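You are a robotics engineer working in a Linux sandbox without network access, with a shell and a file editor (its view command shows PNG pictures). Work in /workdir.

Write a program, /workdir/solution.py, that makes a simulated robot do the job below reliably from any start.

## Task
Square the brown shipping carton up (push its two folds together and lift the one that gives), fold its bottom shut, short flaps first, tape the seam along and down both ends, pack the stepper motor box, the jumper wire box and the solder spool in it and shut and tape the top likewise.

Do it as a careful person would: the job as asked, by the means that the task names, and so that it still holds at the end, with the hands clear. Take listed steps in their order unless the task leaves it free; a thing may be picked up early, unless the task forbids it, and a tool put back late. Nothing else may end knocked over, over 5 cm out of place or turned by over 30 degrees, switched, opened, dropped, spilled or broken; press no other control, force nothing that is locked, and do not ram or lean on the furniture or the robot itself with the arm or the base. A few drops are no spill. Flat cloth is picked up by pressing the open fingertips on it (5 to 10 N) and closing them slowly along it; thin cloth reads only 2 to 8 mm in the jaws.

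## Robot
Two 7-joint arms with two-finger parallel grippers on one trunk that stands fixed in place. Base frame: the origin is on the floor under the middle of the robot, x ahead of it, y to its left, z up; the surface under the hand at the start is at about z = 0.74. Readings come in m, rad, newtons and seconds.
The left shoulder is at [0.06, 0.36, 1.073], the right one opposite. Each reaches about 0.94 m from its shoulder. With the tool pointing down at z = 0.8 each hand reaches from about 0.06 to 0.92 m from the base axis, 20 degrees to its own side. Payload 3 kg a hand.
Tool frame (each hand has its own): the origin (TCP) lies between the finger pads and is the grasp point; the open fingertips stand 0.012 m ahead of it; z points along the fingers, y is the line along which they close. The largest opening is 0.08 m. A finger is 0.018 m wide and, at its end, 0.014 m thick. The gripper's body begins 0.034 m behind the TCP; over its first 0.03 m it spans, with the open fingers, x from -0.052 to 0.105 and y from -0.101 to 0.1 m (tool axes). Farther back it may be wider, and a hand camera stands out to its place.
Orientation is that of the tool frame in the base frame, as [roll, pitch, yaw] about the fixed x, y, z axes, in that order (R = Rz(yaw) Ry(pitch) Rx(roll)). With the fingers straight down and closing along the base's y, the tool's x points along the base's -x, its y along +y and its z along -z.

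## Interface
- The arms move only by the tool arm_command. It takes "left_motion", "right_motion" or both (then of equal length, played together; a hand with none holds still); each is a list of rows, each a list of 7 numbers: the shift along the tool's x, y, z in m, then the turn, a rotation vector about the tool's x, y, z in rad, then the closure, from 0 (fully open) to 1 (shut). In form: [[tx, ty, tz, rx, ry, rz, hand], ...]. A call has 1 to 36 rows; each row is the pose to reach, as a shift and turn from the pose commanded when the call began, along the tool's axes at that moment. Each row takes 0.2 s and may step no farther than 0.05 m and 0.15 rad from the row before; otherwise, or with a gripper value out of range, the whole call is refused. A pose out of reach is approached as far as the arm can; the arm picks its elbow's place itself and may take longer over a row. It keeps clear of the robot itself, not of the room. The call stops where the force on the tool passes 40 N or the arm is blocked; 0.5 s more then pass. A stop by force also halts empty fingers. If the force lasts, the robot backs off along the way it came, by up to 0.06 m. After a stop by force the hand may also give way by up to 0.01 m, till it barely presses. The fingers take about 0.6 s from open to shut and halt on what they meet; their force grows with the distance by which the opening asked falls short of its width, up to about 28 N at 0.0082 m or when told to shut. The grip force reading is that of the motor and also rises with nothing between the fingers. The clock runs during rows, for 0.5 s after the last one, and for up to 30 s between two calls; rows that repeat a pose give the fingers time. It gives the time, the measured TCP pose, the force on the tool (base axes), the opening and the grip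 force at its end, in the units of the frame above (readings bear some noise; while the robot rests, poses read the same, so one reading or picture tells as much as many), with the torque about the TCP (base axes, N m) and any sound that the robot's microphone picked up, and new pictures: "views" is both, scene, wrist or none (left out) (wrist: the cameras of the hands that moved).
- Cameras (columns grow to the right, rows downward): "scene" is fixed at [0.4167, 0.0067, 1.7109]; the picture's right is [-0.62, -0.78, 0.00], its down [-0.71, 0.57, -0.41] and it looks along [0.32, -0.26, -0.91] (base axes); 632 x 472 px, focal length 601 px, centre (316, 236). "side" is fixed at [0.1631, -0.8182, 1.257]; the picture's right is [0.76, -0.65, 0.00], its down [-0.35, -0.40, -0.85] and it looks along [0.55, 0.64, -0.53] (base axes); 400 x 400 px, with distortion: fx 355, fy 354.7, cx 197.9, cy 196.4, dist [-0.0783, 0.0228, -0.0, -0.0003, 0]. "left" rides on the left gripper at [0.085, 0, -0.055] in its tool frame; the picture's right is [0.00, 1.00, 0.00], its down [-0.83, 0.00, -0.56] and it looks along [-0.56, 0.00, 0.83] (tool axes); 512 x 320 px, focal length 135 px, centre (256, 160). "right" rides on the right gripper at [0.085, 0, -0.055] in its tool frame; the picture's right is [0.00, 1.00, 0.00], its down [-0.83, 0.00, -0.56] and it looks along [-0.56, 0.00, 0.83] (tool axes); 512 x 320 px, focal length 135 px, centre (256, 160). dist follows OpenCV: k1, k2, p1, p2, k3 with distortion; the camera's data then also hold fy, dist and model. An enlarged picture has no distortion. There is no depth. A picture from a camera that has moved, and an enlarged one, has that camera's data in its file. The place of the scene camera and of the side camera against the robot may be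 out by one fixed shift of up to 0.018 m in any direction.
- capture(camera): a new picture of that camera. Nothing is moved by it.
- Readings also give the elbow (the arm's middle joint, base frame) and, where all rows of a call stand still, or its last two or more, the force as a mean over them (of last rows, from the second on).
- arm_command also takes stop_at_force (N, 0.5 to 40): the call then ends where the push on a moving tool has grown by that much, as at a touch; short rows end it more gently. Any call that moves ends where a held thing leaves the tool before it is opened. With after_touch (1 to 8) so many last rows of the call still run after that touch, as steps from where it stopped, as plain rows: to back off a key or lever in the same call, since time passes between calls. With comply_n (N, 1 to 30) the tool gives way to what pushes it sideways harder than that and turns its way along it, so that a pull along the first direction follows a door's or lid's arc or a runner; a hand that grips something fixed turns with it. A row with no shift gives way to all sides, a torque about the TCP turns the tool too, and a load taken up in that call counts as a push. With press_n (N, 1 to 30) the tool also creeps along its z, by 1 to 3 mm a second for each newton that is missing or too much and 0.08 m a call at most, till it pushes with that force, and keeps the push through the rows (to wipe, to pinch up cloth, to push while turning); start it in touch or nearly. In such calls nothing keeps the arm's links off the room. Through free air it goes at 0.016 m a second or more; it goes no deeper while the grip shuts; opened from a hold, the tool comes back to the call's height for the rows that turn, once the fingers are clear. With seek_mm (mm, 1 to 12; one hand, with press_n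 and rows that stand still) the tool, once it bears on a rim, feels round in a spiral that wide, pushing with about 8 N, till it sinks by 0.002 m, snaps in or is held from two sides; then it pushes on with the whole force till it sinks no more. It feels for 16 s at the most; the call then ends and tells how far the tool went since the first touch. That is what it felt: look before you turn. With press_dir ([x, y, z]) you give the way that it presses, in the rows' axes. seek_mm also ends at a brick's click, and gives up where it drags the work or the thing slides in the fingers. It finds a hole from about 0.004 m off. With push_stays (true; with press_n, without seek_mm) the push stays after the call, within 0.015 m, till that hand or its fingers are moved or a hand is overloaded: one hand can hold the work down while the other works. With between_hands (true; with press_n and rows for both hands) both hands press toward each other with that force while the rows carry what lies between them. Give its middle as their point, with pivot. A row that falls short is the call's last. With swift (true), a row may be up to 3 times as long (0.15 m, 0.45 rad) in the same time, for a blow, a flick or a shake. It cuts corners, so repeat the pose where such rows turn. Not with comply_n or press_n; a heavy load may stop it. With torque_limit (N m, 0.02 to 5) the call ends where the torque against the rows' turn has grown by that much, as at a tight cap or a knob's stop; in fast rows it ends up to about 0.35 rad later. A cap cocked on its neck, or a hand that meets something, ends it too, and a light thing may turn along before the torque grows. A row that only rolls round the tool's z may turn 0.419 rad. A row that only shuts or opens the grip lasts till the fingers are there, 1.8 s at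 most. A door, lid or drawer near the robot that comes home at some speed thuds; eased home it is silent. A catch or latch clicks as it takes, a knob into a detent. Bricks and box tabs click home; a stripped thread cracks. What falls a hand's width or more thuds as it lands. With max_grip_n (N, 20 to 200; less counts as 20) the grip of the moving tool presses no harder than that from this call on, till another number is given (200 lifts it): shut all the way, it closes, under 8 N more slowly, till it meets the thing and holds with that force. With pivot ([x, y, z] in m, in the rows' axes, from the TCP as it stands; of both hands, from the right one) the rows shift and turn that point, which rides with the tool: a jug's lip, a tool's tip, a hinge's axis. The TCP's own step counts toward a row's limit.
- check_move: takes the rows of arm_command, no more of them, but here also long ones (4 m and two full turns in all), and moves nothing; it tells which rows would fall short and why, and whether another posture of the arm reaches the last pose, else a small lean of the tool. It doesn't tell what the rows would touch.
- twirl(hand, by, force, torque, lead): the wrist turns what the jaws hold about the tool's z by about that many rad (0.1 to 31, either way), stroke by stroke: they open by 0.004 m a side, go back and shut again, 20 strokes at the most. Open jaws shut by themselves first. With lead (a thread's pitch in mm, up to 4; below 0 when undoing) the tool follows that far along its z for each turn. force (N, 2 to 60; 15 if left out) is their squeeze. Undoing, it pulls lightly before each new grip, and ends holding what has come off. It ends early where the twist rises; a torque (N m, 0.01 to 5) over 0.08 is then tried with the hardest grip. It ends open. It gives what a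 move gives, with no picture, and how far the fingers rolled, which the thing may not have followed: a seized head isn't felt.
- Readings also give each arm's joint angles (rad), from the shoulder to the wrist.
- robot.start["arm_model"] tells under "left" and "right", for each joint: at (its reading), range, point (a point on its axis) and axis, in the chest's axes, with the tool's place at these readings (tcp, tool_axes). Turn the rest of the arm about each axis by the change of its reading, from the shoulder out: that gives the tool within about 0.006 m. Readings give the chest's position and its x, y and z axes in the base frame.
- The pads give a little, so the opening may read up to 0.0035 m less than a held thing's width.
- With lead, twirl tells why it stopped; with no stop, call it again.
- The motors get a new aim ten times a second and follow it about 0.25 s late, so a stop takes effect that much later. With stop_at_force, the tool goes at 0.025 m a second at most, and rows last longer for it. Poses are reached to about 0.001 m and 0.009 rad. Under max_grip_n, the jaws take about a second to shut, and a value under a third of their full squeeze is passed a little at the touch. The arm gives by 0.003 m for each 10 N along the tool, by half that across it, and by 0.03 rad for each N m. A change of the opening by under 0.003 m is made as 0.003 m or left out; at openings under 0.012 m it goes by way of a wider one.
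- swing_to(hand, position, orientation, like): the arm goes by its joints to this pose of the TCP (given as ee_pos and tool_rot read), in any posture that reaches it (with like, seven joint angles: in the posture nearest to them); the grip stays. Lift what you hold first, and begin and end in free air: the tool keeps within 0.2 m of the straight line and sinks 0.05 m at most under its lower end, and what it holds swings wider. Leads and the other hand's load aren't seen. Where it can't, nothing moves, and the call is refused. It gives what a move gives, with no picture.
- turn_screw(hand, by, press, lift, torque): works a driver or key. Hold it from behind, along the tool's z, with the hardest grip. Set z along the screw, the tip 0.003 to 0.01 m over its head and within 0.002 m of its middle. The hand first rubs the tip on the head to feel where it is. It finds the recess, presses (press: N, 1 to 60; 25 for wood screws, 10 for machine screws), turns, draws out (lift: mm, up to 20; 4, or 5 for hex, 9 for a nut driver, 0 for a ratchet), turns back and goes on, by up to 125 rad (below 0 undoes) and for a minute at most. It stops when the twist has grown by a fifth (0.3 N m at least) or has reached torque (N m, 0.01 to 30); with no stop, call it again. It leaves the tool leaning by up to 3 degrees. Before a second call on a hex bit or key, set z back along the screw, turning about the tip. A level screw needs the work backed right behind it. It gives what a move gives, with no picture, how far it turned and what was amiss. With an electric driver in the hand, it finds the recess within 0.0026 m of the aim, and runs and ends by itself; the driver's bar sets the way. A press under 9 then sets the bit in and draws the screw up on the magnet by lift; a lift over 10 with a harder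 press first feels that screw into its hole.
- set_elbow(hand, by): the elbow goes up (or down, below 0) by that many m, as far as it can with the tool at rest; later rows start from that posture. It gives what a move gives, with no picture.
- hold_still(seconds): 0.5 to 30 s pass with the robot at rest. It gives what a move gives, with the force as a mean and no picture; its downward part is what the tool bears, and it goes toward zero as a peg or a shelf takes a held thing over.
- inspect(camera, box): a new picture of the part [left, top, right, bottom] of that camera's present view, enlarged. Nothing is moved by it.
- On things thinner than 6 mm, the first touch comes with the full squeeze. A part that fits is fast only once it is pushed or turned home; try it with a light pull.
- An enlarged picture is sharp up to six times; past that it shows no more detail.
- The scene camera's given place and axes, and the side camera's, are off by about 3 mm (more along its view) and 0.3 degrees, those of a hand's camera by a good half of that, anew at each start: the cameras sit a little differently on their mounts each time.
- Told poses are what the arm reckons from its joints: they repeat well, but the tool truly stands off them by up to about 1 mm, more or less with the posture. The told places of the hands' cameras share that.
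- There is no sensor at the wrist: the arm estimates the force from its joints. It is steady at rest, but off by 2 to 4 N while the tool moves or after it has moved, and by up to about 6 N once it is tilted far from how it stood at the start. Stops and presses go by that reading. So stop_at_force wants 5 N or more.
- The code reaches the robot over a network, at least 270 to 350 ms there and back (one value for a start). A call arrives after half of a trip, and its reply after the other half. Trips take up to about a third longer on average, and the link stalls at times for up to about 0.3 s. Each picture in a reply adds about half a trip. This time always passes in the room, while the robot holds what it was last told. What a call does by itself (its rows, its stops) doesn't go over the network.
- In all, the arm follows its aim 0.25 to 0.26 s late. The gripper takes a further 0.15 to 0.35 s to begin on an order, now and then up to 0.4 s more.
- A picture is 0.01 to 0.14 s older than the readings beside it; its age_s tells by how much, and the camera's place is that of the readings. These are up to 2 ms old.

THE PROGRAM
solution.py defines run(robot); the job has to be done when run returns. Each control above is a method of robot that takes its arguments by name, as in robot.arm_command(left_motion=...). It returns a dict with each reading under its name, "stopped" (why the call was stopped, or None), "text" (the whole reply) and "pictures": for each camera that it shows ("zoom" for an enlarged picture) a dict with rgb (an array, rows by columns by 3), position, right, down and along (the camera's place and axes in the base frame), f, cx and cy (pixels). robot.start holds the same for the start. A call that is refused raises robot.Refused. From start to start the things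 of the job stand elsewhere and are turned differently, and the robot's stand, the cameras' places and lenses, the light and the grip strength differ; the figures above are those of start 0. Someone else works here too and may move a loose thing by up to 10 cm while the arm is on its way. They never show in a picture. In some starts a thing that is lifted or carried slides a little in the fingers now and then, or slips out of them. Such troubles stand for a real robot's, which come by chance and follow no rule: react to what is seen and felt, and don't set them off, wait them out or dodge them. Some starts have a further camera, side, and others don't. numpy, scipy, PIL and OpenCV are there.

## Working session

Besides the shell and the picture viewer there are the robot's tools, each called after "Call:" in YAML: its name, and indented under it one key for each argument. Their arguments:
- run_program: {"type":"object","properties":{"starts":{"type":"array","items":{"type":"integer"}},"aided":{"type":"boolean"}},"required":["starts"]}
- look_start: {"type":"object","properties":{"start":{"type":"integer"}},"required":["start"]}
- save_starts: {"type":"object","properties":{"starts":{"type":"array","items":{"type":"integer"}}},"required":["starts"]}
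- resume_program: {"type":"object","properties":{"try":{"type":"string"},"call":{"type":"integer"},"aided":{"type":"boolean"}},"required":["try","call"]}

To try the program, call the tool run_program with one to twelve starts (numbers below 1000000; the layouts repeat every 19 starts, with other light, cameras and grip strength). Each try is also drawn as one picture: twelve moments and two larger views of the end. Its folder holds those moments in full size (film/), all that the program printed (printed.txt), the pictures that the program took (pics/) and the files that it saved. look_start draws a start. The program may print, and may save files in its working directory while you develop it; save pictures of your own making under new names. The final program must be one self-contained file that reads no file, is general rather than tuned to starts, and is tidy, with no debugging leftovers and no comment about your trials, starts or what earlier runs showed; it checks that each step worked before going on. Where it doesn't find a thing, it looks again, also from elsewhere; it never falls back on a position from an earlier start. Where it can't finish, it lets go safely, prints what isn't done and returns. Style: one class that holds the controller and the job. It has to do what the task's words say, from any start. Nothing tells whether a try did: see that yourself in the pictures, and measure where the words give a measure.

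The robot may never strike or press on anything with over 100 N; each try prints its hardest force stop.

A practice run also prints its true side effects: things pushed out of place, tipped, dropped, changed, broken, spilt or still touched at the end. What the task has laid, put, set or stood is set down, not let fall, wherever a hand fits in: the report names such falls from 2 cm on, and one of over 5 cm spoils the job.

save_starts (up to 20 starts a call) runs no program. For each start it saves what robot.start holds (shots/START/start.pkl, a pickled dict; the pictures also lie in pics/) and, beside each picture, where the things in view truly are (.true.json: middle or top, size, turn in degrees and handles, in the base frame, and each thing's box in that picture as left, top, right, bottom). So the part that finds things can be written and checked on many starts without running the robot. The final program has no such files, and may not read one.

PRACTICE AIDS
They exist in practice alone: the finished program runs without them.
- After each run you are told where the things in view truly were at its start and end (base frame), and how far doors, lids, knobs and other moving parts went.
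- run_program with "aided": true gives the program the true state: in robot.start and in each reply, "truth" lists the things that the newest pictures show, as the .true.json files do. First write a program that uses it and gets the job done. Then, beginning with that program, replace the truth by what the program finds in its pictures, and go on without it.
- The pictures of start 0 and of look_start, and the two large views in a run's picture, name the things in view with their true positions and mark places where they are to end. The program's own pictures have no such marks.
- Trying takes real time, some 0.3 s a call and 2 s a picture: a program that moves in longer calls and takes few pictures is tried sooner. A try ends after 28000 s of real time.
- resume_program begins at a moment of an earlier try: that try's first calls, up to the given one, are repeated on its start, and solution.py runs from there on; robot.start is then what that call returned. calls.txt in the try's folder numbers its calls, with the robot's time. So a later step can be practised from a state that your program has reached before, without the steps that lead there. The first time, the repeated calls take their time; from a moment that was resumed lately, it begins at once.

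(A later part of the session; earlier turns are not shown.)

View /workdir/tmp/g0.png

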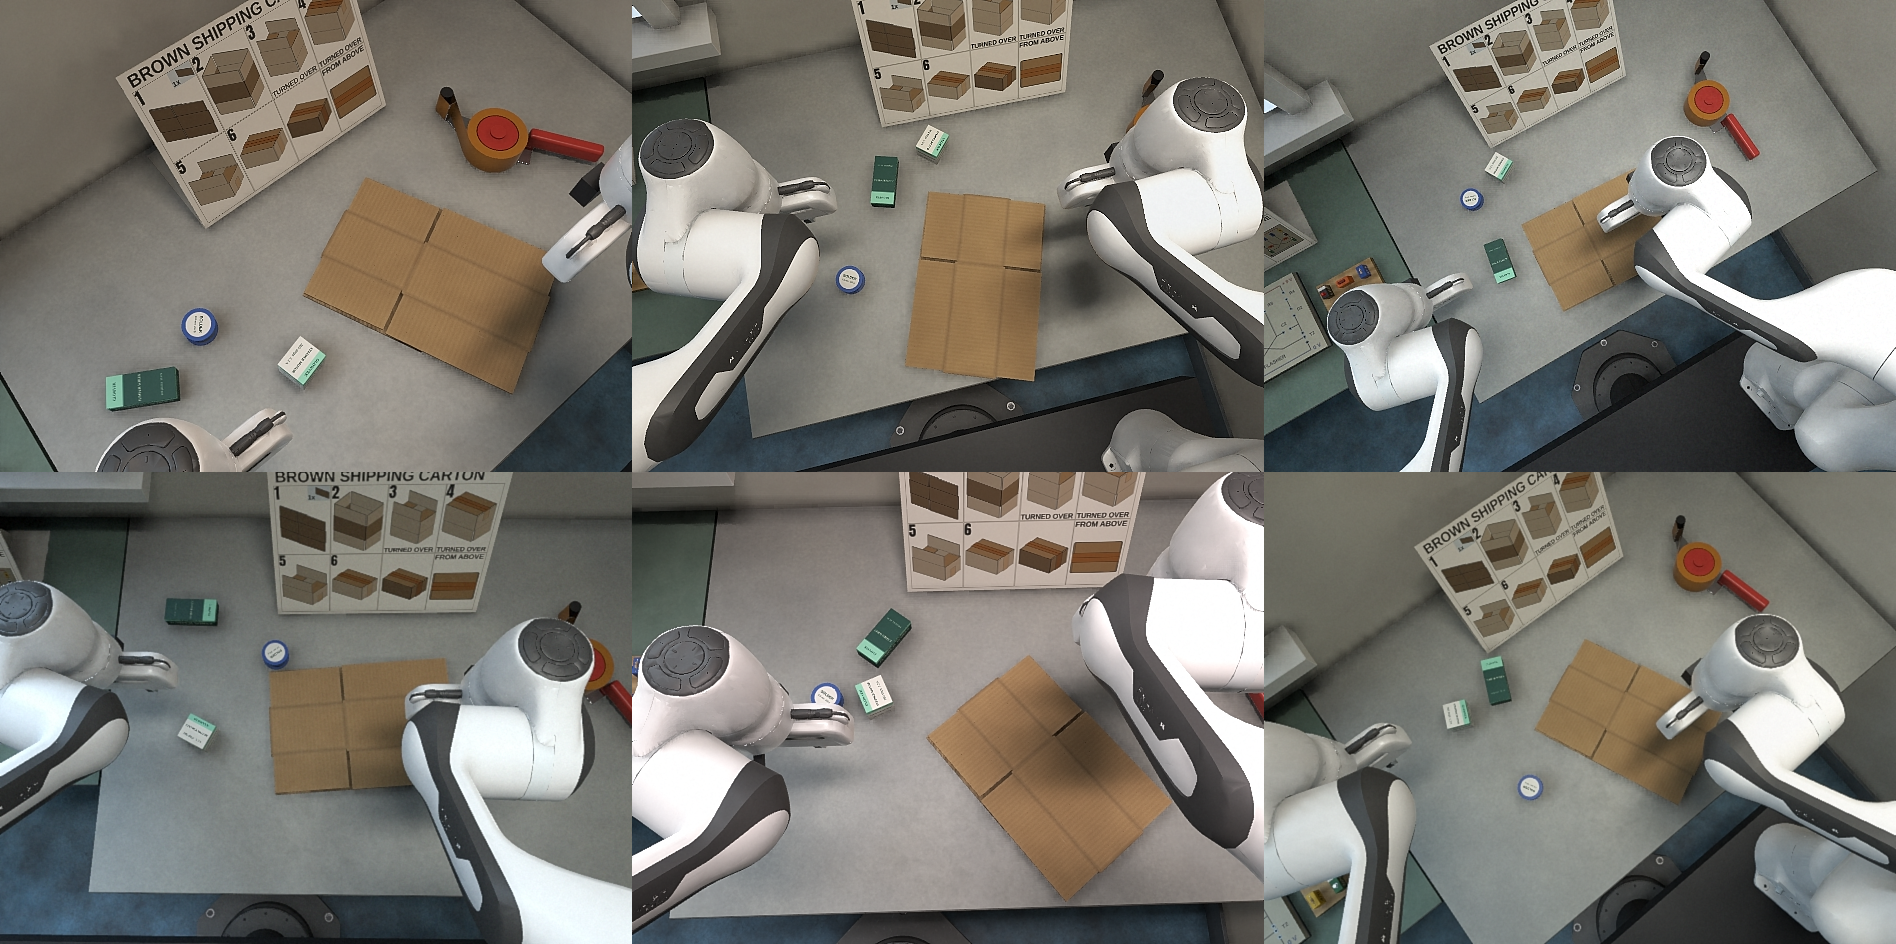

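View /workdir/tmp/g1.png

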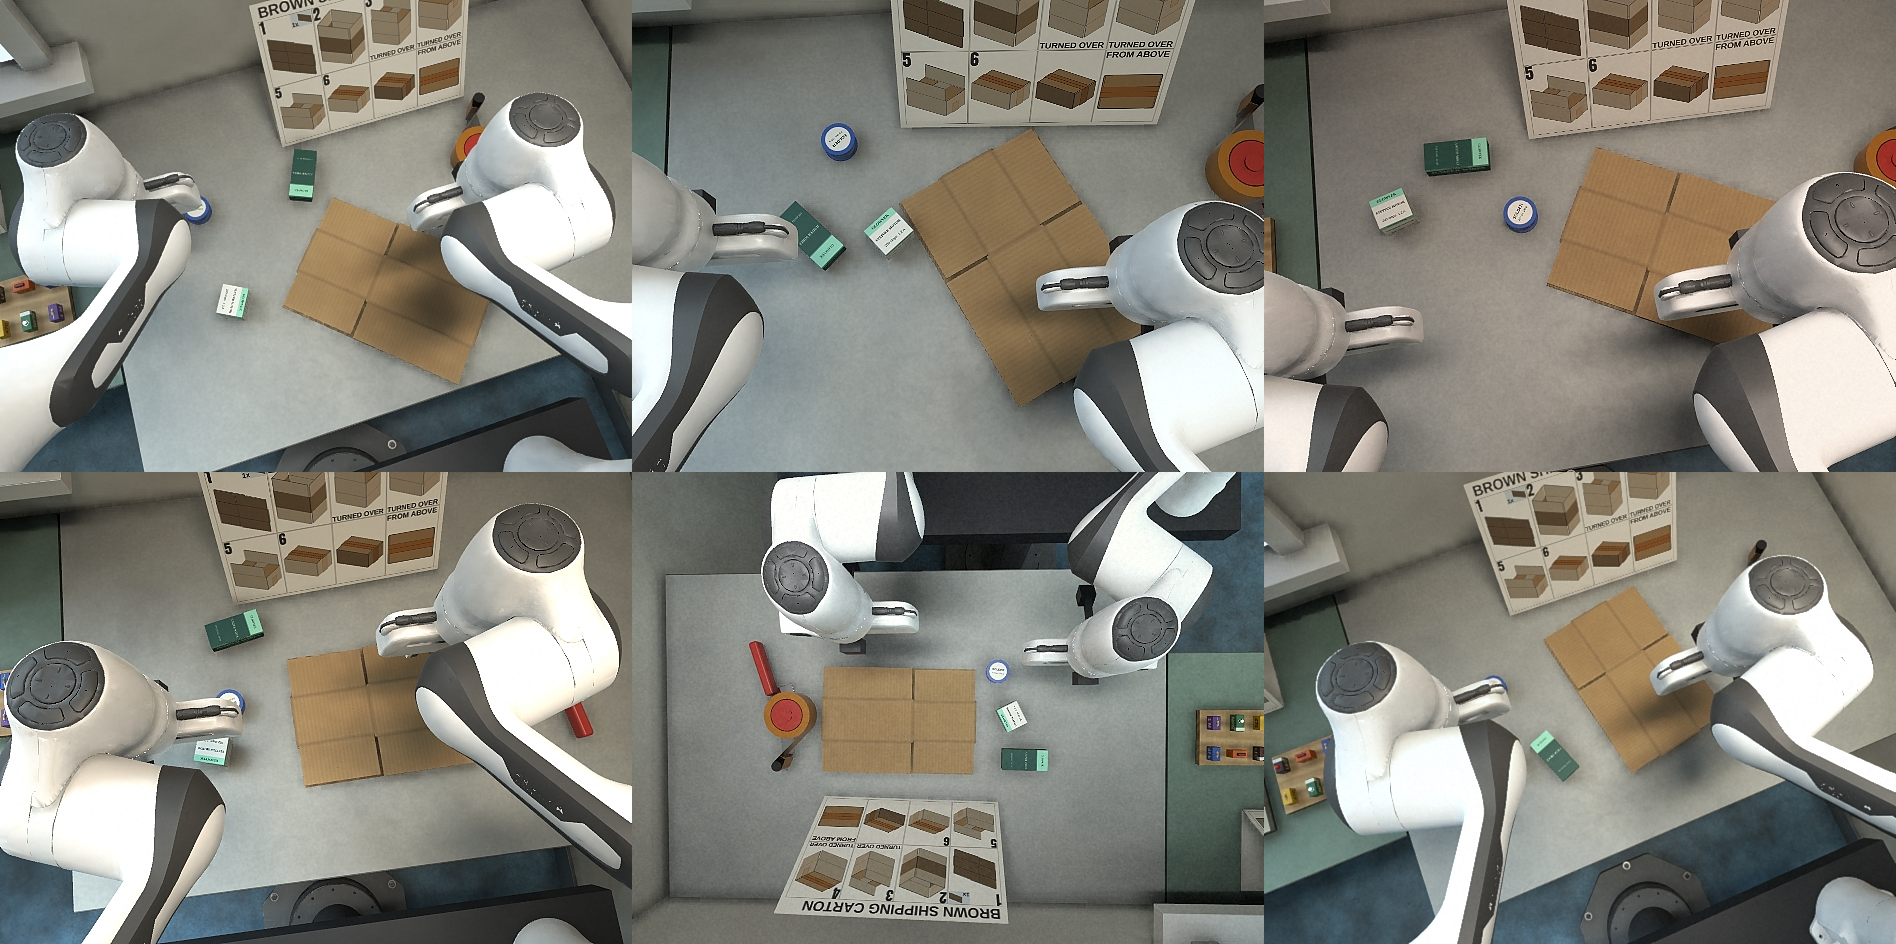

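View /workdir/tmp/g2.png

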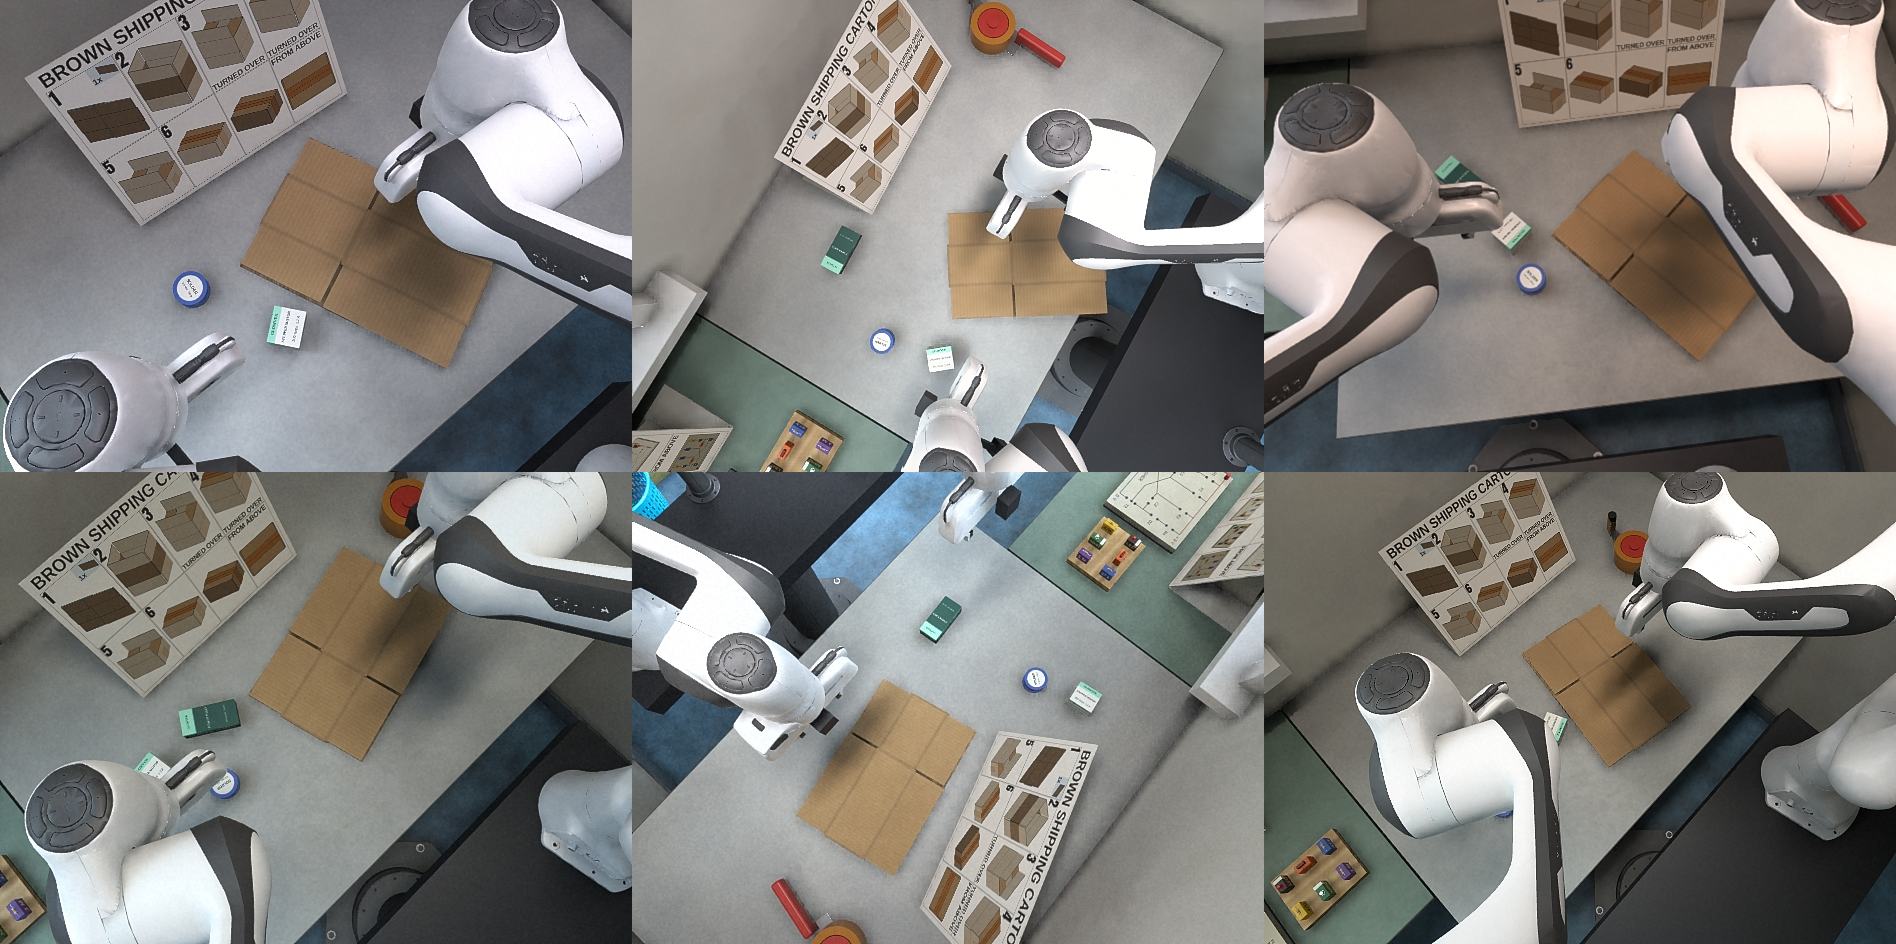

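```bash
cd /workdir; cat > tmp/tab.py <<'E'
import json,glob,pickle,numpy as np
for s in range(20):
    T={}
    for f in glob.glob(f'shots/{s}/pics/*.true.json'):
        for t in json.load(open(f))['things']: T[t['name']]=t
    d=pickle.load(open(f'shots/{s}/start.pkl','rb'))
    print('---',s,'chest',d['chest position'],d['chest axes'][0],'scene',d['pictures']['scene']['position'],d['pictures']['scene']['f'],d['pictures']['scene']['rgb'].shape,'side',d['pictures']['side']['position'],d['pictures']['side']['f'],d['pictures']['left']['f'],d['pictures']['left']['rgb'].shape, d['arm_model']['left']['point'][0], 'dist' in d['pictures']['scene'],'dist' in d['pictures']['left'])
    for n,t in T.items():
        if 'flap' in n: continue
        print('   ',n,{k:v for k,v in t.items() if k not in('name','box','moves','shut_open','tilt')})
E
python3 tmp/tab.py | cut -c1-260 | head -120
```

```text
--- 0 chest [0.0001, 0.0, 1.0729] [1.0, 0.0004, 0.0] scene [0.4167 0.0067 1.7109] 601.4 (472, 632, 3) side [ 0.1631 -0.8182  1.257 ] 355.0 134.6 (320, 512, 3) [0.06, 0.36, 0.0] False False
    stepper motor box {'centre': [0.596, -0.104, 0.764], 'size': [0.056, 0.05, 0.048], 'yaw': 104.0, 'foot_top_z': [0.74, 0.788]}
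    brown shipping carton inside {'top': [0.626, -0.296, 0.818], 'size': [0.208, 0.138], 'yaw': -155.0}
    jumper wire box {'centre': [0.719, 0.111, 0.755], 'size': [0.048, 0.105, 0.03], 'yaw': -30.0, 'foot_top_z': [0.74, 0.77]}
    solder spool {'centre': [0.747, -0.013, 0.755], 'size': [0.054, 0.054, 0.03], 'yaw': 143.0, 'foot_top_z': [0.74, 0.77]}
    brown shipping carton back wall {'centre': [0.508, -0.399, 0.751], 'axis': [-0.42, 0.91, 0.0], 'pivot': [0.408, -0.445, 0.749], 'now': 178.0}
    brown shipping carton right wall {'centre': [0.476, -0.414, 0.744], 'axis': [-0.42, 0.91, 0.0], 'pivot': [0.544, -0.382, 0.743], 'now': 2.0}
    purple resistor block {'centre': [0.662, 0.368, 0.765], 'size': [0.018, 0.032, 0.041], 'yaw': -90.0, 'foot_top_z': [0.745, 0.786]}
    brown shipping carton left wall {'centre': [0.676, -0.322, 0.748], 'axis': [-0.42, 0.91, 0.0], 'pivot': [0.608, -0.353, 0.749], 'now': 2.0}
--- 1 chest [0.0, -0.0001, 1.073] [1.0, 0.0004, 0.0] scene [ 0.3284 -0.0239  1.7439] 482.7 (472, 632, 3) side [0.0808 0.5595 1.2551] 458.7 134.6 (320, 512, 3) [0.06, 0.36, 0.0] False False
    stepper motor box {'centre': [0.751, -0.094, 0.764], 'size': [0.056, 0.05, 0.048], 'yaw': 139.0, 'foot_top_z': [0.74, 0.788]}
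    brown shipping carton inside {'top': [0.529, -0.103, 0.818], 'size': [0.208, 0.138], 'yaw': 160.0}
    jumper wire box {'centre': [0.696, 0.024, 0.755], 'size': [0.048, 0.105, 0.03], 'yaw': 73.0, 'foot_top_z': [0.74, 0.77]}
    solder spool {'centre': [0.505, 0.133, 0.755], 'size': [0.054, 0.054, 0.03], 'yaw': -120.0, 'foot_top_z': [0.74, 0.77]}
    brown shipping carton left wall {'centre': [0.547, -0.157, 0.748], 'axis': [0.34, 0.94, 0.0], 'pivot': [0.476, -0.132, 0.749], 'now': 2.0}
    brown shipping carton back wall {'centre': [0.372, -0.095, 0.751], 'axis': [0.34, 0.94, 0.0], 'pivot': [0.269, -0.058, 0.749], 'now': 178.0}
    red tape gun {'centre': [0.636, -0.584, 0.769], 'size': [0.307, 0.125, 0.058], 'yaw': 12.0, 'foot_top_z': [0.74, 0.798], 'handles': [[0.549, -0.62, 0.769]]}
    purple resistor block {'centre': [0.612, 0.468, 0.765], 'size': [0.018, 0.032, 0.041], 'yaw': -90.0, 'foot_top_z': [0.745, 0.786]}
--- 2 chest [-0.0001, -0.0002, 1.073] [1.0, 0.0004, 0.0] scene [ 0.4863 -0.0484  1.8052] 403.8 (472, 632, 3) side [ 0.0234 -0.6649  1.2648] 349.8 134.6 (320, 512, 3) [0.06, 0.36, 0.0] False False
    brown shipping carton {'centre': [0.562, -0.084, 0.742], 'size': [0.22, 0.101, 0.004], 'yaw': -93.0, 'foot_top_z': [0.74, 0.743]}
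    stepper motor box {'centre': [0.848, -0.01, 0.764], 'size': [0.056, 0.05, 0.048], 'yaw': 120.0, 'foot_top_z': [0.74, 0.788]}
    brown shipping carton inside {'top': [0.518, -0.081, 0.818], 'size': [0.208, 0.138], 'yaw': -93.0}
    jumper wire box {'centre': [0.636, 0.107, 0.755], 'size': [0.048, 0.105, 0.03], 'yaw': 81.0, 'foot_top_z': [0.74, 0.77]}
    solder spool {'centre': [0.813, 0.095, 0.755], 'size': [0.054, 0.054, 0.03], 'yaw': 72.0, 'foot_top_z': [0.74, 0.77]}
    brown shipping carton back wall {'centre': [0.553, -0.233, 0.751], 'axis': [-1.0, 0.06, 0.0], 'pivot': [0.547, -0.343, 0.749], 'now': 178.0}
    brown shipping carton right wall {'centre': [0.551, -0.269, 0.744], 'axis': [-1.0, 0.06, 0.0], 'pivot': [0.556, -0.193, 0.743], 'now': 2.0}
    purple resistor block {'centre': [0.712, 0.418, 0.765], 'size': [0.018, 0.032, 0.041], 'yaw': -90.0, 'foot_top_z': [0.745, 0.786]}
    brown shipping carton left wall {'centre': [0.564, -0.049, 0.748], 'axis': [-1.0, 0.06, 0.0], 'pivot': [0.56, -0.124, 0.749], 'now': 2.0}
    blue resistor block {'centre': [0.782, 0.418, 0.765], 'size': [0.018, 0.032, 0.041], 'yaw': -90.0, 'foot_top_z': [0.745, 0.786]}
--- 3 chest [0.0, -0.0002, 1.0731] [1.0, 0.0004, 0.0] scene [ 0.3568 -0.1521  1.7396] 502.2 (472, 632, 3) side [ 0.1003 -0.8042  1.1581] 355.3 134.6 (320, 512, 3) [0.06, 0.36, 0.0] False False
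    brown shipping carton {'centre': [0.566, -0.166, 0.742], 'size': [0.22, 0.101, 0.004], 'yaw': -85.0, 'foot_top_z': [0.74, 0.743]}
    stepper motor box {'centre': [0.548, 0.082, 0.764], 'size': [0.056, 0.05, 0.048], 'yaw': -117.0, 'foot_top_z': [0.74, 0.788]}
    brown shipping carton inside {'top': [0.521, -0.17, 0.818], 'size': [0.208, 0.138], 'yaw': -85.0}
    jumper wire box {'centre': [0.809, 0.116, 0.755], 'size': [0.048, 0.105, 0.03], 'yaw': 179.0, 'foot_top_z': [0.74, 0.77]}
    solder spool {'centre': [0.716, -0.063, 0.755], 'size': [0.054, 0.054, 0.03], 'yaw': 126.0, 'foot_top_z': [0.74, 0.77]}
    brown shipping carton back wall {'centre': [0.578, -0.316, 0.751], 'axis': [-1.0, -0.08, 0.0], 'pivot': [0.587, -0.425, 0.749], 'now': 178.0}
    brown shipping carton right wall {'centre': [0.581, -0.351, 0.744], 'axis': [-1.0, -0.08, 0.0], 'pivot': [0.575, -0.276, 0.743], 'now': 2.0}
    purple resistor block {'centre': [0.612, 0.368, 0.765], 'size': [0.018, 0.032, 0.041], 'yaw': -90.0, 'foot_top_z': [0.745, 0.786]}
    blue resistor block {'centre': [0.682, 0.368, 0.765], 'size': [0.018, 0.032, 0.041], 'yaw': -90.0, 'foot_top_z': [0.745, 0.786]}
    transistor block {'centre': [0.612, 0.42, 0.766], 'size': [0.018, 0.038, 0.042], 'yaw': -90.0, 'foot_top_z': [0.745, 0.787]}
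    capacitor block {'centre': [0.682, 0.42, 0.766], 'size': [0.032, 0.018, 0.043], 'yaw': -90.0, 'foot_top_z': [0.745, 0.788]}
--- 4 chest [-0.0, 0.0001, 1.0731] [1.0, 0.0004, 0.0] scene [ 0.2872 -0.136   1.6972] 537.2 (472, 632, 3) side [0.1424 0.8286 1.3016] 494.4 134.6 (320, 512, 3) [0.06, 0.36, 0.0] False False
    stepper motor box {'centre': [0.614, -0.011, 0.764], 'size': [0.056, 0.05, 0.048], 'yaw': 23.0, 'foot_top_z': [0.74, 0.788]}
    brown shipping carton inside {'top': [0.509, -0.232, 0.818], 'size': [0.208, 0.138], 'yaw': -142.0}
    jumper wire box {'centre': [0.736, -0.026, 0.755], 'size': [0.048, 0.105, 0.03], 'yaw': 52.0, 'foot_top_z': [0.74, 0.77]}
    solder spool {'centre': [0.616, 0.077, 0.755], 'size': [0.054, 0.054, 0.03], 'yaw': -127.0, 'foot_top_z': [0.74, 0.77]}
    brown shipping carton left wall {'centre': [0.564, -0.245, 0.748], 'axis': [-0.62, 0.78, 0.0], 'pivot': [0.505, -0.292, 0.749], 'now': 2.0}
    brown shipping carton back wall {'centre': [0.419, -0.36, 0.751], 'axis': [-0.62, 0.78, 0.0], 'pivot': [0.333, -0.428, 0.749], 'now': 178.0}
    red tape gun {'centre': [0.663, -0.665, 0.769], 'size': [0.307, 0.125, 0.058], 'yaw': 20.0, 'foot_top_z': [0.74, 0.798], 'handles': [[0.581, -0.714, 0.769]]}
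    purple resistor block {'centre': [0.612, 0.418, 0.765], 'size': [0.018, 0.032, 0.041], 'yaw': -90.0, 'foot_top_z': [0.745, 0.786]}
    leaflet {'centre': [0.936, -0.28, 0.873], 'size': [0.42, 0.193, 0.265], 'yaw': -90.0, 'foot_top_z': [0.74, 1.005]}
--- 5 chest [0.0001, -0.0, 1.0729] [1.0, 0.0004, 0.0] scene [ 0.4062 -0.0553  1.7813] 454.1 (472, 632, 3) side [0.1275 0.5294 1.2758] 407.3 134.6 (320, 512, 3) [0.06, 0.36, 0.0] False False
    stepper motor box {'centre': [0.75, 0.02, 0.764], 'size': [0.056, 0.05, 0.048], 'yaw': 157.0, 'foot_top_z': [0.74, 0.788]}
    brown shipping carton inside {'top': [0.559, -0.215, 0.818], 'size': [0.208, 0.138], 'yaw': -156.0}
    jumper wire box {'centre': [0.768, -0.096, 0.755], 'size': [0.048, 0.105, 0.03], 'yaw': -114.0, 'foot_top_z': [0.74, 0.77]}
    solder spool {'centre': [0.522, -0.012, 0.755], 'size': [0.054, 0.054, 0.03], 'yaw': 28.0, 'foot_top_z': [0.74, 0.77]}
    brown shipping carton back wall {'centre': [0.44, -0.316, 0.751], 'axis': [-0.41, 0.91, 0.0], 'pivot': [0.339, -0.361, 0.749], 'now': 178.0}
    brown shipping carton left wall {'centre': [0.609, -0.241, 0.748], 'axis': [-0.41, 0.91, 0.0], 'pivot': [0.54, -0.272, 0.749], 'now': 2.0}
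    blue resistor block {'centre': [0.682, 0.368, 0.765], 'size': [0.018, 0.032, 0.041], 'yaw': -90.0, 'foot_top_z': [0.745, 0.786]}
    purple resistor block {'centre': [0.612, 0.368, 0.765], 'size': [0.018, 0.032, 0.041], 'yaw': -90.0, 'foot_top_z': [0.745, 0.786]}
    capacitor block {'centre': [0.682, 0.42, 0.766], 'size': [0.032, 0.018, 0.043], 'yaw': -90.0, 'foot_top_z': [0.745, 0.788]}
--- 6 chest [0.0001, 0.0, 1.073] [1.0, 0.0004, 0.0] scene [ 0.3274 -0.006   1.7619] 513.6 (472, 632, 3) side [0.1508 0.5988 1.1943] 396.7 134.6 (320, 512, 3) [0.06, 0.36, 0.0] False False
    brown shipping carton {'centre': [0.522, -0.162, 0.742], 'size': [0.22, 0.101, 0.004], 'yaw': -131.0, 'foot_top_z': [0.74, 0.743]}
    stepper motor box {'centre': [0.53, 0.087, 0.764], 'size': [0.056, 0.05, 0.048], 'yaw': 152.0, 'foot_top_z': [0.74, 0.788]}
    brown shipping carton inside {'top': [0.489, -0.133, 0.818], 'size': [0.208, 0.138], 'yaw': -131.0}
    jumper wire box {'centre': [0.748, -0.119, 0.755], 'size': [0.048, 0.105, 0.03], 'yaw': 67.0, 'foot_top_z': [0.74, 0.77]}
    solder spool {'centre': [0.74, 0.112, 0.755], 'size': [0.054, 0.054, 0.03], 'yaw': -98.0, 'foot_top_z': [0.74, 0.77]}
    brown shipping carton back wall {'centre': [0.423, -0.275, 0.751], 'axis': [-0.75, 0.66, 0.0], 'pivot': [0.35, -0.357, 0.749], 'now': 178.0}
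    brown shipping carton left wall {'centre': [0.545, -0.136, 0.748], 'axis': [-0.75, 0.66, 0.0], 'pivot': [0.496, -0.192, 0.749], 'now': 2.0}
    red tape gun {'centre': [0.642, -0.498, 0.769], 'size': [0.307, 0.125, 0.058], 'yaw': 10.0, 'foot_top_z': [0.74, 0.798], 'handles': [[0.553, -0.532, 0.769]]}
    purple resistor block {'centre': [0.612, 0.418, 0.765], 'size': [0.018, 0.032, 0.041], 'yaw': -90.0, 'foot_top_z': [0.745, 0.786]}
    blue resistor block {'centre': [0.682, 0.418, 0.765], 'size': [0.018, 0.032, 0.041], 'yaw': -90.0, 'foot_top_z': [0.745, 0.786]}
--- 7 chest [-0.0001, -0.0002, 1.073] [1.0, 0.0004, 0.0] scene [ 0.4948 -0.0025  1.6932] 604.9 (472, 632, 3) side [-0.0469  0.7443  1.3482] 494.4 134.6 (320, 512, 3) [0.06, 0.36, 0.0] False False
    stepper motor box {'centre': [0.702, 0.068, 0.764], 'size': [0.056, 0.05, 0.048], 'yaw': -51.0, 'foot_top_z': [0.74, 0.788]}
    brown shipping carton inside {'top': [0.697, -0.068, 0.818], 'size': [0.208, 0.138], 'yaw': -153.0}
    jumper wire box {'centre': [0.709, 0.192, 0.755], 'size': [0.048, 0.105, 0.03], 'yaw': 134.0, 'foot_top_z': [0.74, 0.77]}
    solder spool {'centre': [0.86, 0.143, 0.755], 'size': [0.054, 0.054, 0.03], 'yaw': 130.0, 'foot_top_z': [0.74, 0.77]}
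    brown shipping carton back wall {'centre': [0.583, -0.176, 0.751], 'axis': [-0.45, 0.89, 0.0], 'pivot': [0.485, -0.225, 0.749], 'now': 178.0}
    brown shipping carton left wall {'centre': [0.748, -0.092, 0.748], 'axis': [-0.45, 0.89, 0.0], 'pivot': [0.681, -0.126, 0.749], 'now': 2.0}
    purple resistor block {'centre': [0.662, 0.518, 0.765], 'size': [0.018, 0.032, 0.041], 'yaw': -90.0, 'foot_top_z': [0.745, 0.786]}
    blue resistor block {'centre': [0.732, 0.518, 0.765], 'size': [0.018, 0.032, 0.041], 'yaw': -90.0, 'foot_top_z': [0.745, 0.786]}
    red tape gun {'centre': [0.739, -0.514, 0.769], 'size': [0.307, 0.125, 0.058], 'yaw': 13.0, 'foot_top_z': [0.74, 0.798], 'handles': [[0.651, -0.552, 0.769]]}
--- 8 chest [0.0, -0.0001, 1.0731] [1.0, 0.0004, 0.0] scene [ 0.4029 -0.062   1.7332] 618.7 (472, 632, 3) side [ 0.0515 -0.7007  1.1973] 391.4 134.6 (320, 512, 3) [0.06, 0.36, 0.0] False False
    stepper motor box {'centre': [0.733, 0.19, 0.764], 'size': [0.056, 0.05, 0.048], 'yaw': -74.0, 'foot_top_z': [0.74, 0.788]}
    brown shipping carton inside {'top': [0.601, -0.167, 0.818], 'size': [0.208, 0.138], 'yaw': -118.0}
    jumper wire box {'centre': [0.817, 0.081, 0.755], 'size': [0.048, 0.105, 0.03], 'yaw': 177.0, 'foot_top_z': [0.74, 0.77]}
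    solder spool {'centre': [0.699, -0.011, 0.755], 'size': [0.054, 0.054, 0.03], 'yaw': -34.0, 'foot_top_z': [0.74, 0.77]}
    brown shipping carton back wall {'centre': [0.569, -0.32, 0.751], 'axis': [-0.88, 0.47, 0.0], 'pivot': [0.517, -0.417, 0.749], 'now': 178.0}
    purple resistor block {'centre': [0.662, 0.418, 0.765], 'size': [0.018, 0.032, 0.041], 'yaw': -90.0, 'foot_top_z': [0.745, 0.786]}
    brown shipping carton right wall {'centre': [0.552, -0.352, 0.744], 'axis': [-0.88, 0.47, 0.0], 'pivot': [0.588, -0.285, 0.743], 'now': 2.0}
    transistor block {'centre': [0.662, 0.47, 0.766], 'size': [0.018, 0.038, 0.042], 'yaw': -90.0, 'foot_top_z': [0.745, 0.787]}
    blue resistor block {'centre': [0.732, 0.418, 0.765], 'size': [0.018, 0.032, 0.041], 'yaw': -90.0, 'foot_top_z': [0.745, 0.786]}
    brown shipping carton left wall {'centre': [0.657, -0.157, 0.748], 'axis': [-0.88, 0.47, 0.0], 'pivot': [0.621, -0.224, 0.749], 'now': 2.0}
--- 9 chest [-0.0001, -0.0002, 1.0731] [1.0, 0.0004, 0.0] scene [0.3814 0.0167 1.6902] 494.0 (472, 632, 3) side [0.128  0.5938 1.133 ] 378.7 134.6 (320, 512, 3) [0.06, 0.36, 0.0] False False
    brown shipping carton {'centre': [0.544, -0.069, 0.742], 'size': [0.22, 0.101, 0.004], 'yaw': -89.0, 'foot_top_z': [0.74, 0.743]}
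    stepper motor box {'centre': [0.504, 0.195, 0.764], 'size': [0.056, 0.05, 0.048], 'yaw': 74.0, 'foot_top_z': [0.74, 0.788]}
    brown shipping carton inside {'top': [0.499, -0.07, 0.818], 'size': [0.208, 0.138], 'yaw': -89.0}
    jumper wire box {'centre': [0.735, 0.135, 0.755], 'size': [0.048, 0.105, 0.03], 'yaw': -169.0, 'foot_top_z': [0.74, 0.77]}
    solder spool {'centre': [0.588, 0.158, 0.755], 'size': [0.054, 0.054, 0.03], 'yaw': 106.0, 'foot_top_z': [0.74, 0.77]}
    brown shipping carton back wall {'centre': [0.547, -0.219, 0.751], 'axis': [-1.0, -0.02, 0.0], 'pivot': [0.549, -0.329, 0.749], 'now': 178.0}
    brown shipping carton left wall {'centre': [0.543, -0.034, 0.748], 'axis': [-1.0, -0.02, 0.0], 'pivot': [0.545, -0.109, 0.749], 'now': 2.0}
    red tape gun {'centre': [0.589, -0.45, 0.769], 'size': [0.307, 0.125, 0.058], 'yaw': 11.0, 'foot_top_z': [0.74, 0.798], 'handles': [[0.5, -0.484, 0.769]]}
    leaflet {'centre': [0.902, -0.071, 0.873], 'size': [0.42, 0.193, 0.265], 'yaw': -86.0, 'foot_top_z': [0.74, 1.005]}
--- 10 chest [0.0, 0.0001, 1.0729] [1.0, 0.0004, 0.0] scene [ 0.5683 -0.1532  1.727 ] 407.5 (472, 632, 3) side [0.1733 0.4952 1.0741] 416.1 134.6 (320, 512, 3) [0.06, 0.36, 0.0] False False
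    brown shipping carton {'centre': [0.609, -0.234, 0.742], 'size': [0.22, 0.101, 0.004], 'yaw': -91.0, 'foot_top_z': [0.74, 0.743]}
    stepper motor box {'centre': [0.596, -0.042, 0.764], 'size': [0.056, 0.05, 0.048], 'yaw': -154.0, 'foot_top_z': [0.74, 0.788]}
    brown shipping carton inside {'top': [0.565, -0.233, 0.818], 'size': [0.208, 0.138], 'yaw': -91.0}
    jumper wire box {'centre': [0.699, -0.01, 0.755], 'size': [0.048, 0.105, 0.03], 'yaw': -1.0, 'foot_top_z': [0.74, 0.77]}
    solder spool {'centre': [0.492, -0.072, 0.755], 'size': [0.054, 0.054, 0.03], 'yaw': 83.0, 'foot_top_z': [0.74, 0.77]}
    brown shipping carton back wall {'centre': [0.606, -0.384, 0.751], 'axis': [-1.0, 0.02, 0.0], 'pivot': [0.604, -0.494, 0.749], 'now': 178.0}
    brown shipping carton left wall {'centre': [0.61, -0.199, 0.748], 'axis': [-1.0, 0.02, 0.0], 'pivot': [0.608, -0.274, 0.749], 'now': 2.0}
    red tape gun {'centre': [0.561, -0.582, 0.769], 'size': [0.307, 0.125, 0.058], 'yaw': 18.0, 'foot_top_z': [0.74, 0.798], 'handles': [[0.478, -0.628, 0.769]]}
    purple resistor block {'centre': [0.612, 0.418, 0.765], 'size': [0.018, 0.032, 0.041], 'yaw': -90.0, 'foot_top_z': [0.745, 0.786]}
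--- 11 chest [0.0, -0.0, 1.0731] [1.0, 0.0004, 0.0] scene [0.4686 0.0654 1.73  ] 449.1 (472, 632, 3) side [0.0825 0.9627 1.2115] 494.4 134.6 (320, 512, 3) [0.06, 0.36, 0.0] False False
    stepper motor box {'centre': [0.608, 0.18, 0.764], 'size': [0.056, 0.05, 0.048], 'yaw': -20.0, 'foot_top_z': [0.74, 0.788]}
    brown shipping carton inside {'top': [0.755, -0.093, 0.818], 'size': [0.208, 0.138], 'yaw': -169.0}
    jumper wire box {'centre': [0.584, 0.08, 0.755], 'size': [0.048, 0.105, 0.03], 'yaw': -69.0, 'foot_top_z': [0.74, 0.77]}
    solder spool {'centre': [0.774, 0.15, 0.755], 'size': [0.054, 0.054, 0.03], 'yaw': -118.0, 'foot_top_z': [0.74, 0.77]}
    brown shipping carton back wall {'centre': [0.616, -0.164, 0.751], 'axis': [-0.18, 0.98, 0.0], 'pivot': [0.508, -0.184, 0.749], 'now': 178.0}
    brown shipping carton left wall {'centre': [0.798, -0.13, 0.748], 'axis': [-0.18, 0.98, 0.0], 'pivot': [0.724, -0.144, 0.749], 'now': 2.0}
```

```bash
cd /workdir; cat > tmp/tab.py <<'E'
import json,glob,pickle,numpy as np
for s in range(20):
    T={}
    for f in glob.glob(f'shots/{s}/pics/*.true.json'):
        for t in json.load(open(f))['things']: T[t['name']]=t
    d=pickle.load(open(f'shots/{s}/start.pkl','rb'))
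    b=T['brown shipping carton back wall']; 
    p=np.array(b['pivot']);c=np.array(b['centre']);u=(c-p)[:2];u/=np.linalg.norm(u)
    g=T.get('red tape gun',{}); l=T.get('leaflet',{})
    print(s,'flatc',np.round(p[:2]+u*0.185,3),'ang',round(np.degrees(np.arctan2(u[1],u[0]))),T.get('brown shipping carton inside',{}).get('size'),'gun',g.get('centre'),g.get('yaw'),'leaf',l.get('centre'),l.get('yaw'),[T[k]['centre'][:2] for k in('stepper motor box','jumper wire box','solder spool') if k in T])
E
python3 tmp/tab.py; python3 -c "
from PIL import Image
W=Image.new('RGB',(1600,800))
for i,s in enumerate([0,2,3,8,1,10,6,13]):
    W.paste(Image.open(f'shots/{s}/pics/000_side.png'),((i%4)*400,(i//4)*400))
W.save('tmp/g.png')
"; python3 -c "import mujoco" ; python3 -c "import matplotlib"; which gcc g++ cc; python3 -c "import numpy,scipy,cv2;print(numpy.__version__,scipy.__version__,cv2.__version__)"
```

```text
0 flatc [ 0.576 -0.368] ang 25 [0.208, 0.138] gun None None leaf None None [[0.596, -0.104], [0.719, 0.111], [0.747, -0.013]]
1 flatc [ 0.443 -0.121] ang -20 [0.208, 0.138] gun [0.636, -0.584, 0.769] 12.0 leaf None None [[0.751, -0.094], [0.696, 0.024], [0.505, 0.133]]
2 flatc [ 0.557 -0.158] ang 87 [0.208, 0.138] gun None None leaf None None [[0.848, -0.01], [0.636, 0.107], [0.813, 0.095]]
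3 flatc [ 0.572 -0.241] ang 95 [0.208, 0.138] gun None None leaf None None [[0.548, 0.082], [0.809, 0.116], [0.716, -0.063]]
4 flatc [ 0.478 -0.313] ang 38 [0.208, 0.138] gun [0.663, -0.665, 0.769] 20.0 leaf [0.936, -0.28, 0.873] -90.0 [[0.614, -0.011], [0.736, -0.026], [0.616, 0.077]]
5 flatc [ 0.508 -0.286] ang 24 [0.208, 0.138] gun None None leaf None None [[0.75, 0.02], [0.768, -0.096], [0.522, -0.012]]
6 flatc [ 0.473 -0.219] ang 48 [0.208, 0.138] gun [0.642, -0.498, 0.769] 10.0 leaf None None [[0.53, 0.087], [0.748, -0.119], [0.74, 0.112]]
7 flatc [ 0.65  -0.142] ang 27 [0.208, 0.138] gun [0.739, -0.514, 0.769] 13.0 leaf None None [[0.702, 0.068], [0.709, 0.192], [0.86, 0.143]]
8 flatc [ 0.604 -0.254] ang 62 [0.208, 0.138] gun None None leaf None None [[0.733, 0.19], [0.817, 0.081], [0.699, -0.011]]
9 flatc [ 0.546 -0.144] ang 91 [0.208, 0.138] gun [0.589, -0.45, 0.769] 11.0 leaf [0.902, -0.071, 0.873] -86.0 [[0.504, 0.195], [0.735, 0.135], [0.588, 0.158]]
10 flatc [ 0.607 -0.309] ang 89 [0.208, 0.138] gun [0.561, -0.582, 0.769] 18.0 leaf None None [[0.596, -0.042], [0.699, -0.01], [0.492, -0.072]]
11 flatc [ 0.69 -0.15] ang 10 [0.208, 0.138] gun [0.706, -0.508, 0.769] 8.0 leaf None None [[0.608, 0.18], [0.584, 0.08], [0.774, 0.15]]
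12 flatc [ 0.575 -0.319] ang 25 [0.208, 0.138] gun [0.611, -0.648, 0.769] -11.0 leaf [0.926, -0.257, 0.873] -93.0 [[0.558, -0.126], [0.604, 0.088], [0.702, -0.045]]
13 flatc [ 0.469 -0.119] ang 33 [0.208, 0.138] gun None None leaf [0.952, -0.238, 0.873] -87.0 [[0.535, 0.171], [0.862, 0.075], [0.669, 0.208]]
14 flatc [ 0.523 -0.346] ang 42 [0.208, 0.138] gun [0.64, -0.638, 0.769] 27.0 leaf None None [[0.578, -0.057], [0.704, 0.034], [0.488, -0.085]]
15 flatc [ 0.563 -0.276] ang 105 [0.208, 0.138] gun [0.66, -0.563, 0.769] -13.0 leaf None None [[0.635, 0.158], [0.645, 0.017], [0.536, 0.077]]
16 flatc [ 0.695 -0.234] ang 100 [0.208, 0.138] gun None None leaf [0.972, -0.175, 0.873] -75.0 [[0.925, 0.18], [0.548, 0.119], [0.813, 0.147]]
17 flatc [ 0.534 -0.23 ] ang -9 [0.208, 0.138] gun [0.697, -0.571, 0.769] 12.0 leaf None None [[0.527, -0.049], [0.681, 0.1], [0.484, 0.15]]
18 flatc [ 0.499 -0.324] ang 70 [0.208, 0.138] gun None None leaf None None [[0.562, 0.021], [0.696, -0.115], [0.684, 0.006]]
19 flatc [ 0.576 -0.368] ang 25 [0.208, 0.138] gun None None leaf None None [[0.596, -0.104], [0.719, 0.111], [0.747, -0.013]]
2.3.5 1.16.1 4.12.0Traceback (most recent call last):
  File "<string>", line 1, in <module>
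    import matplotlib
ModuleNotFoundError: No module named 'matplotlib'
which: no gcc in (/usr/local/sbin:/usr/local/bin:/usr/sbin:/usr/bin:/sbin:/bin)
which: no g++ in (/usr/local/sbin:/usr/local/bin:/usr/sbin:/usr/bin:/sbin:/bin)
which: no cc in (/usr/local/sbin:/usr/local/bin:/usr/sbin:/usr/bin:/sbin:/bin)
```

View /workdir/tmp/g.png

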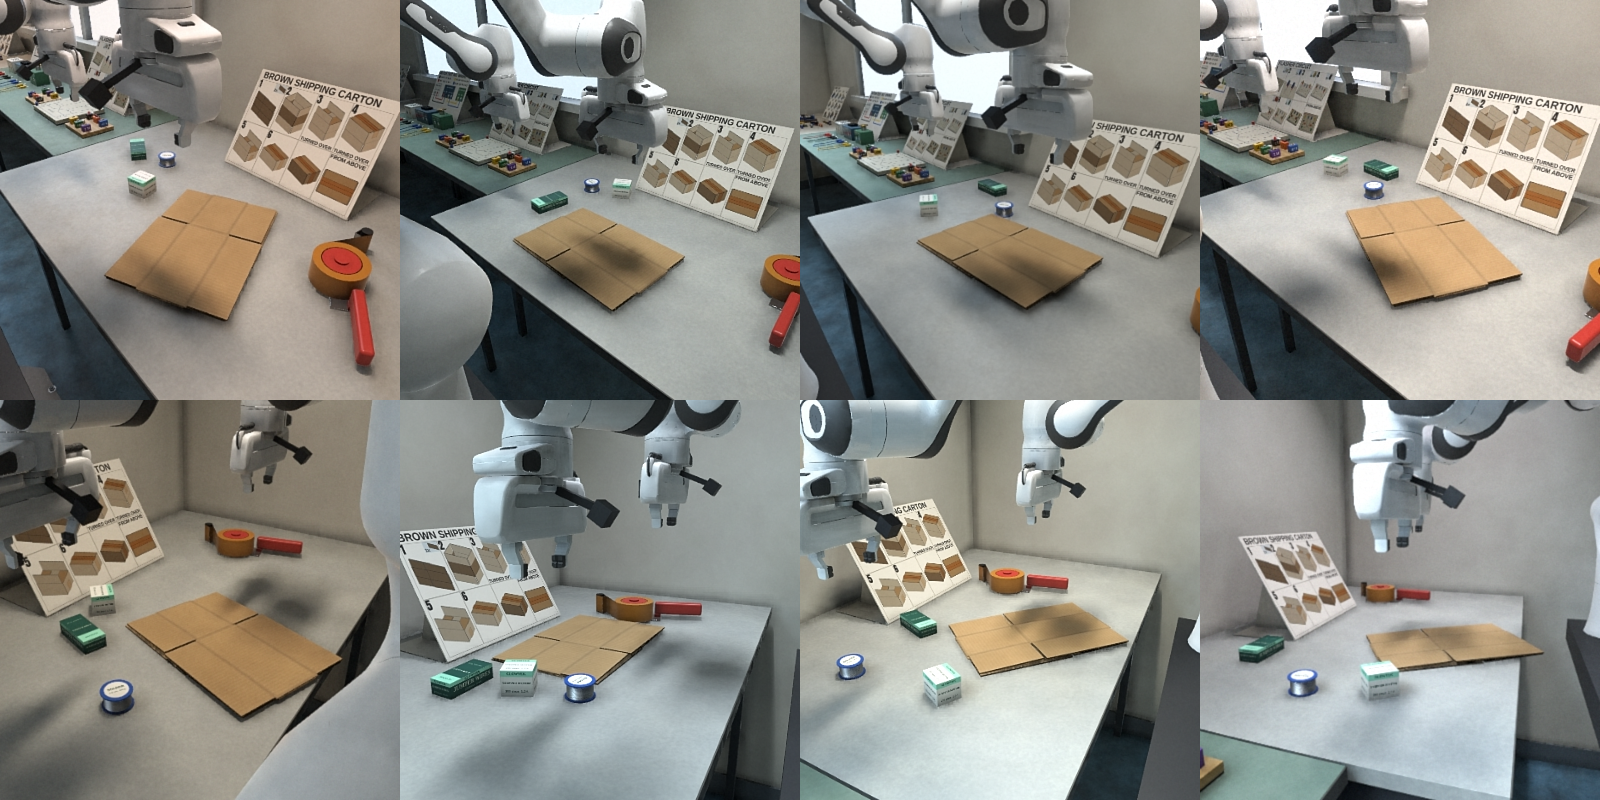

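```bash
cd /workdir; python3 -c "import mujoco; print(mujoco.__version__)"; python3 -c "
import importlib.metadata as m
print(sorted((d.metadata['Name'],d.version) for d in m.distributions()))"
cat > solution.py <<'E'
import numpy as np, json
def run(robot):
    print([k for k in dir(robot) if not k.startswith('_')])
    for t in robot.start.get('truth',[]): print(t)
    for cam,box in [('side',[220,60,400,230]),('side',[290,215,400,375]),('scene',[425,70,615,190]),('scene',[425,75,535,175]),('scene',[110,0,390,230]),('side',[95,250,240,330]),('side',[310,215,390,285])]:
        r=robot.inspect(camera=cam,box=box)
        print(r['text'][:300], {k:(v['rgb'].shape,v['f']) for k,v in r['pictures'].items()})
        for t in r.get('truth',[]):
            if 'tape' in t['name']: print(t)
E
```

```text
3.10.0
[('PyOpenGL', '3.1.10'), ('absl-py', '2.2.2'), ('etils', '1.12.0'), ('fsspec', '2024.12.0'), ('glfw', '2.10.0'), ('importlib_resources', '6.4.4'), ('mujoco', '3.10.0'), ('numpy', '2.3.5'), ('opencv-python-headless', '4.12.0.88'), ('pillow', '12.3.0'), ('scipy', '1.16.1'), ('typing_extensions', '4.15.0'), ('zipp', '3.21.0')]
```

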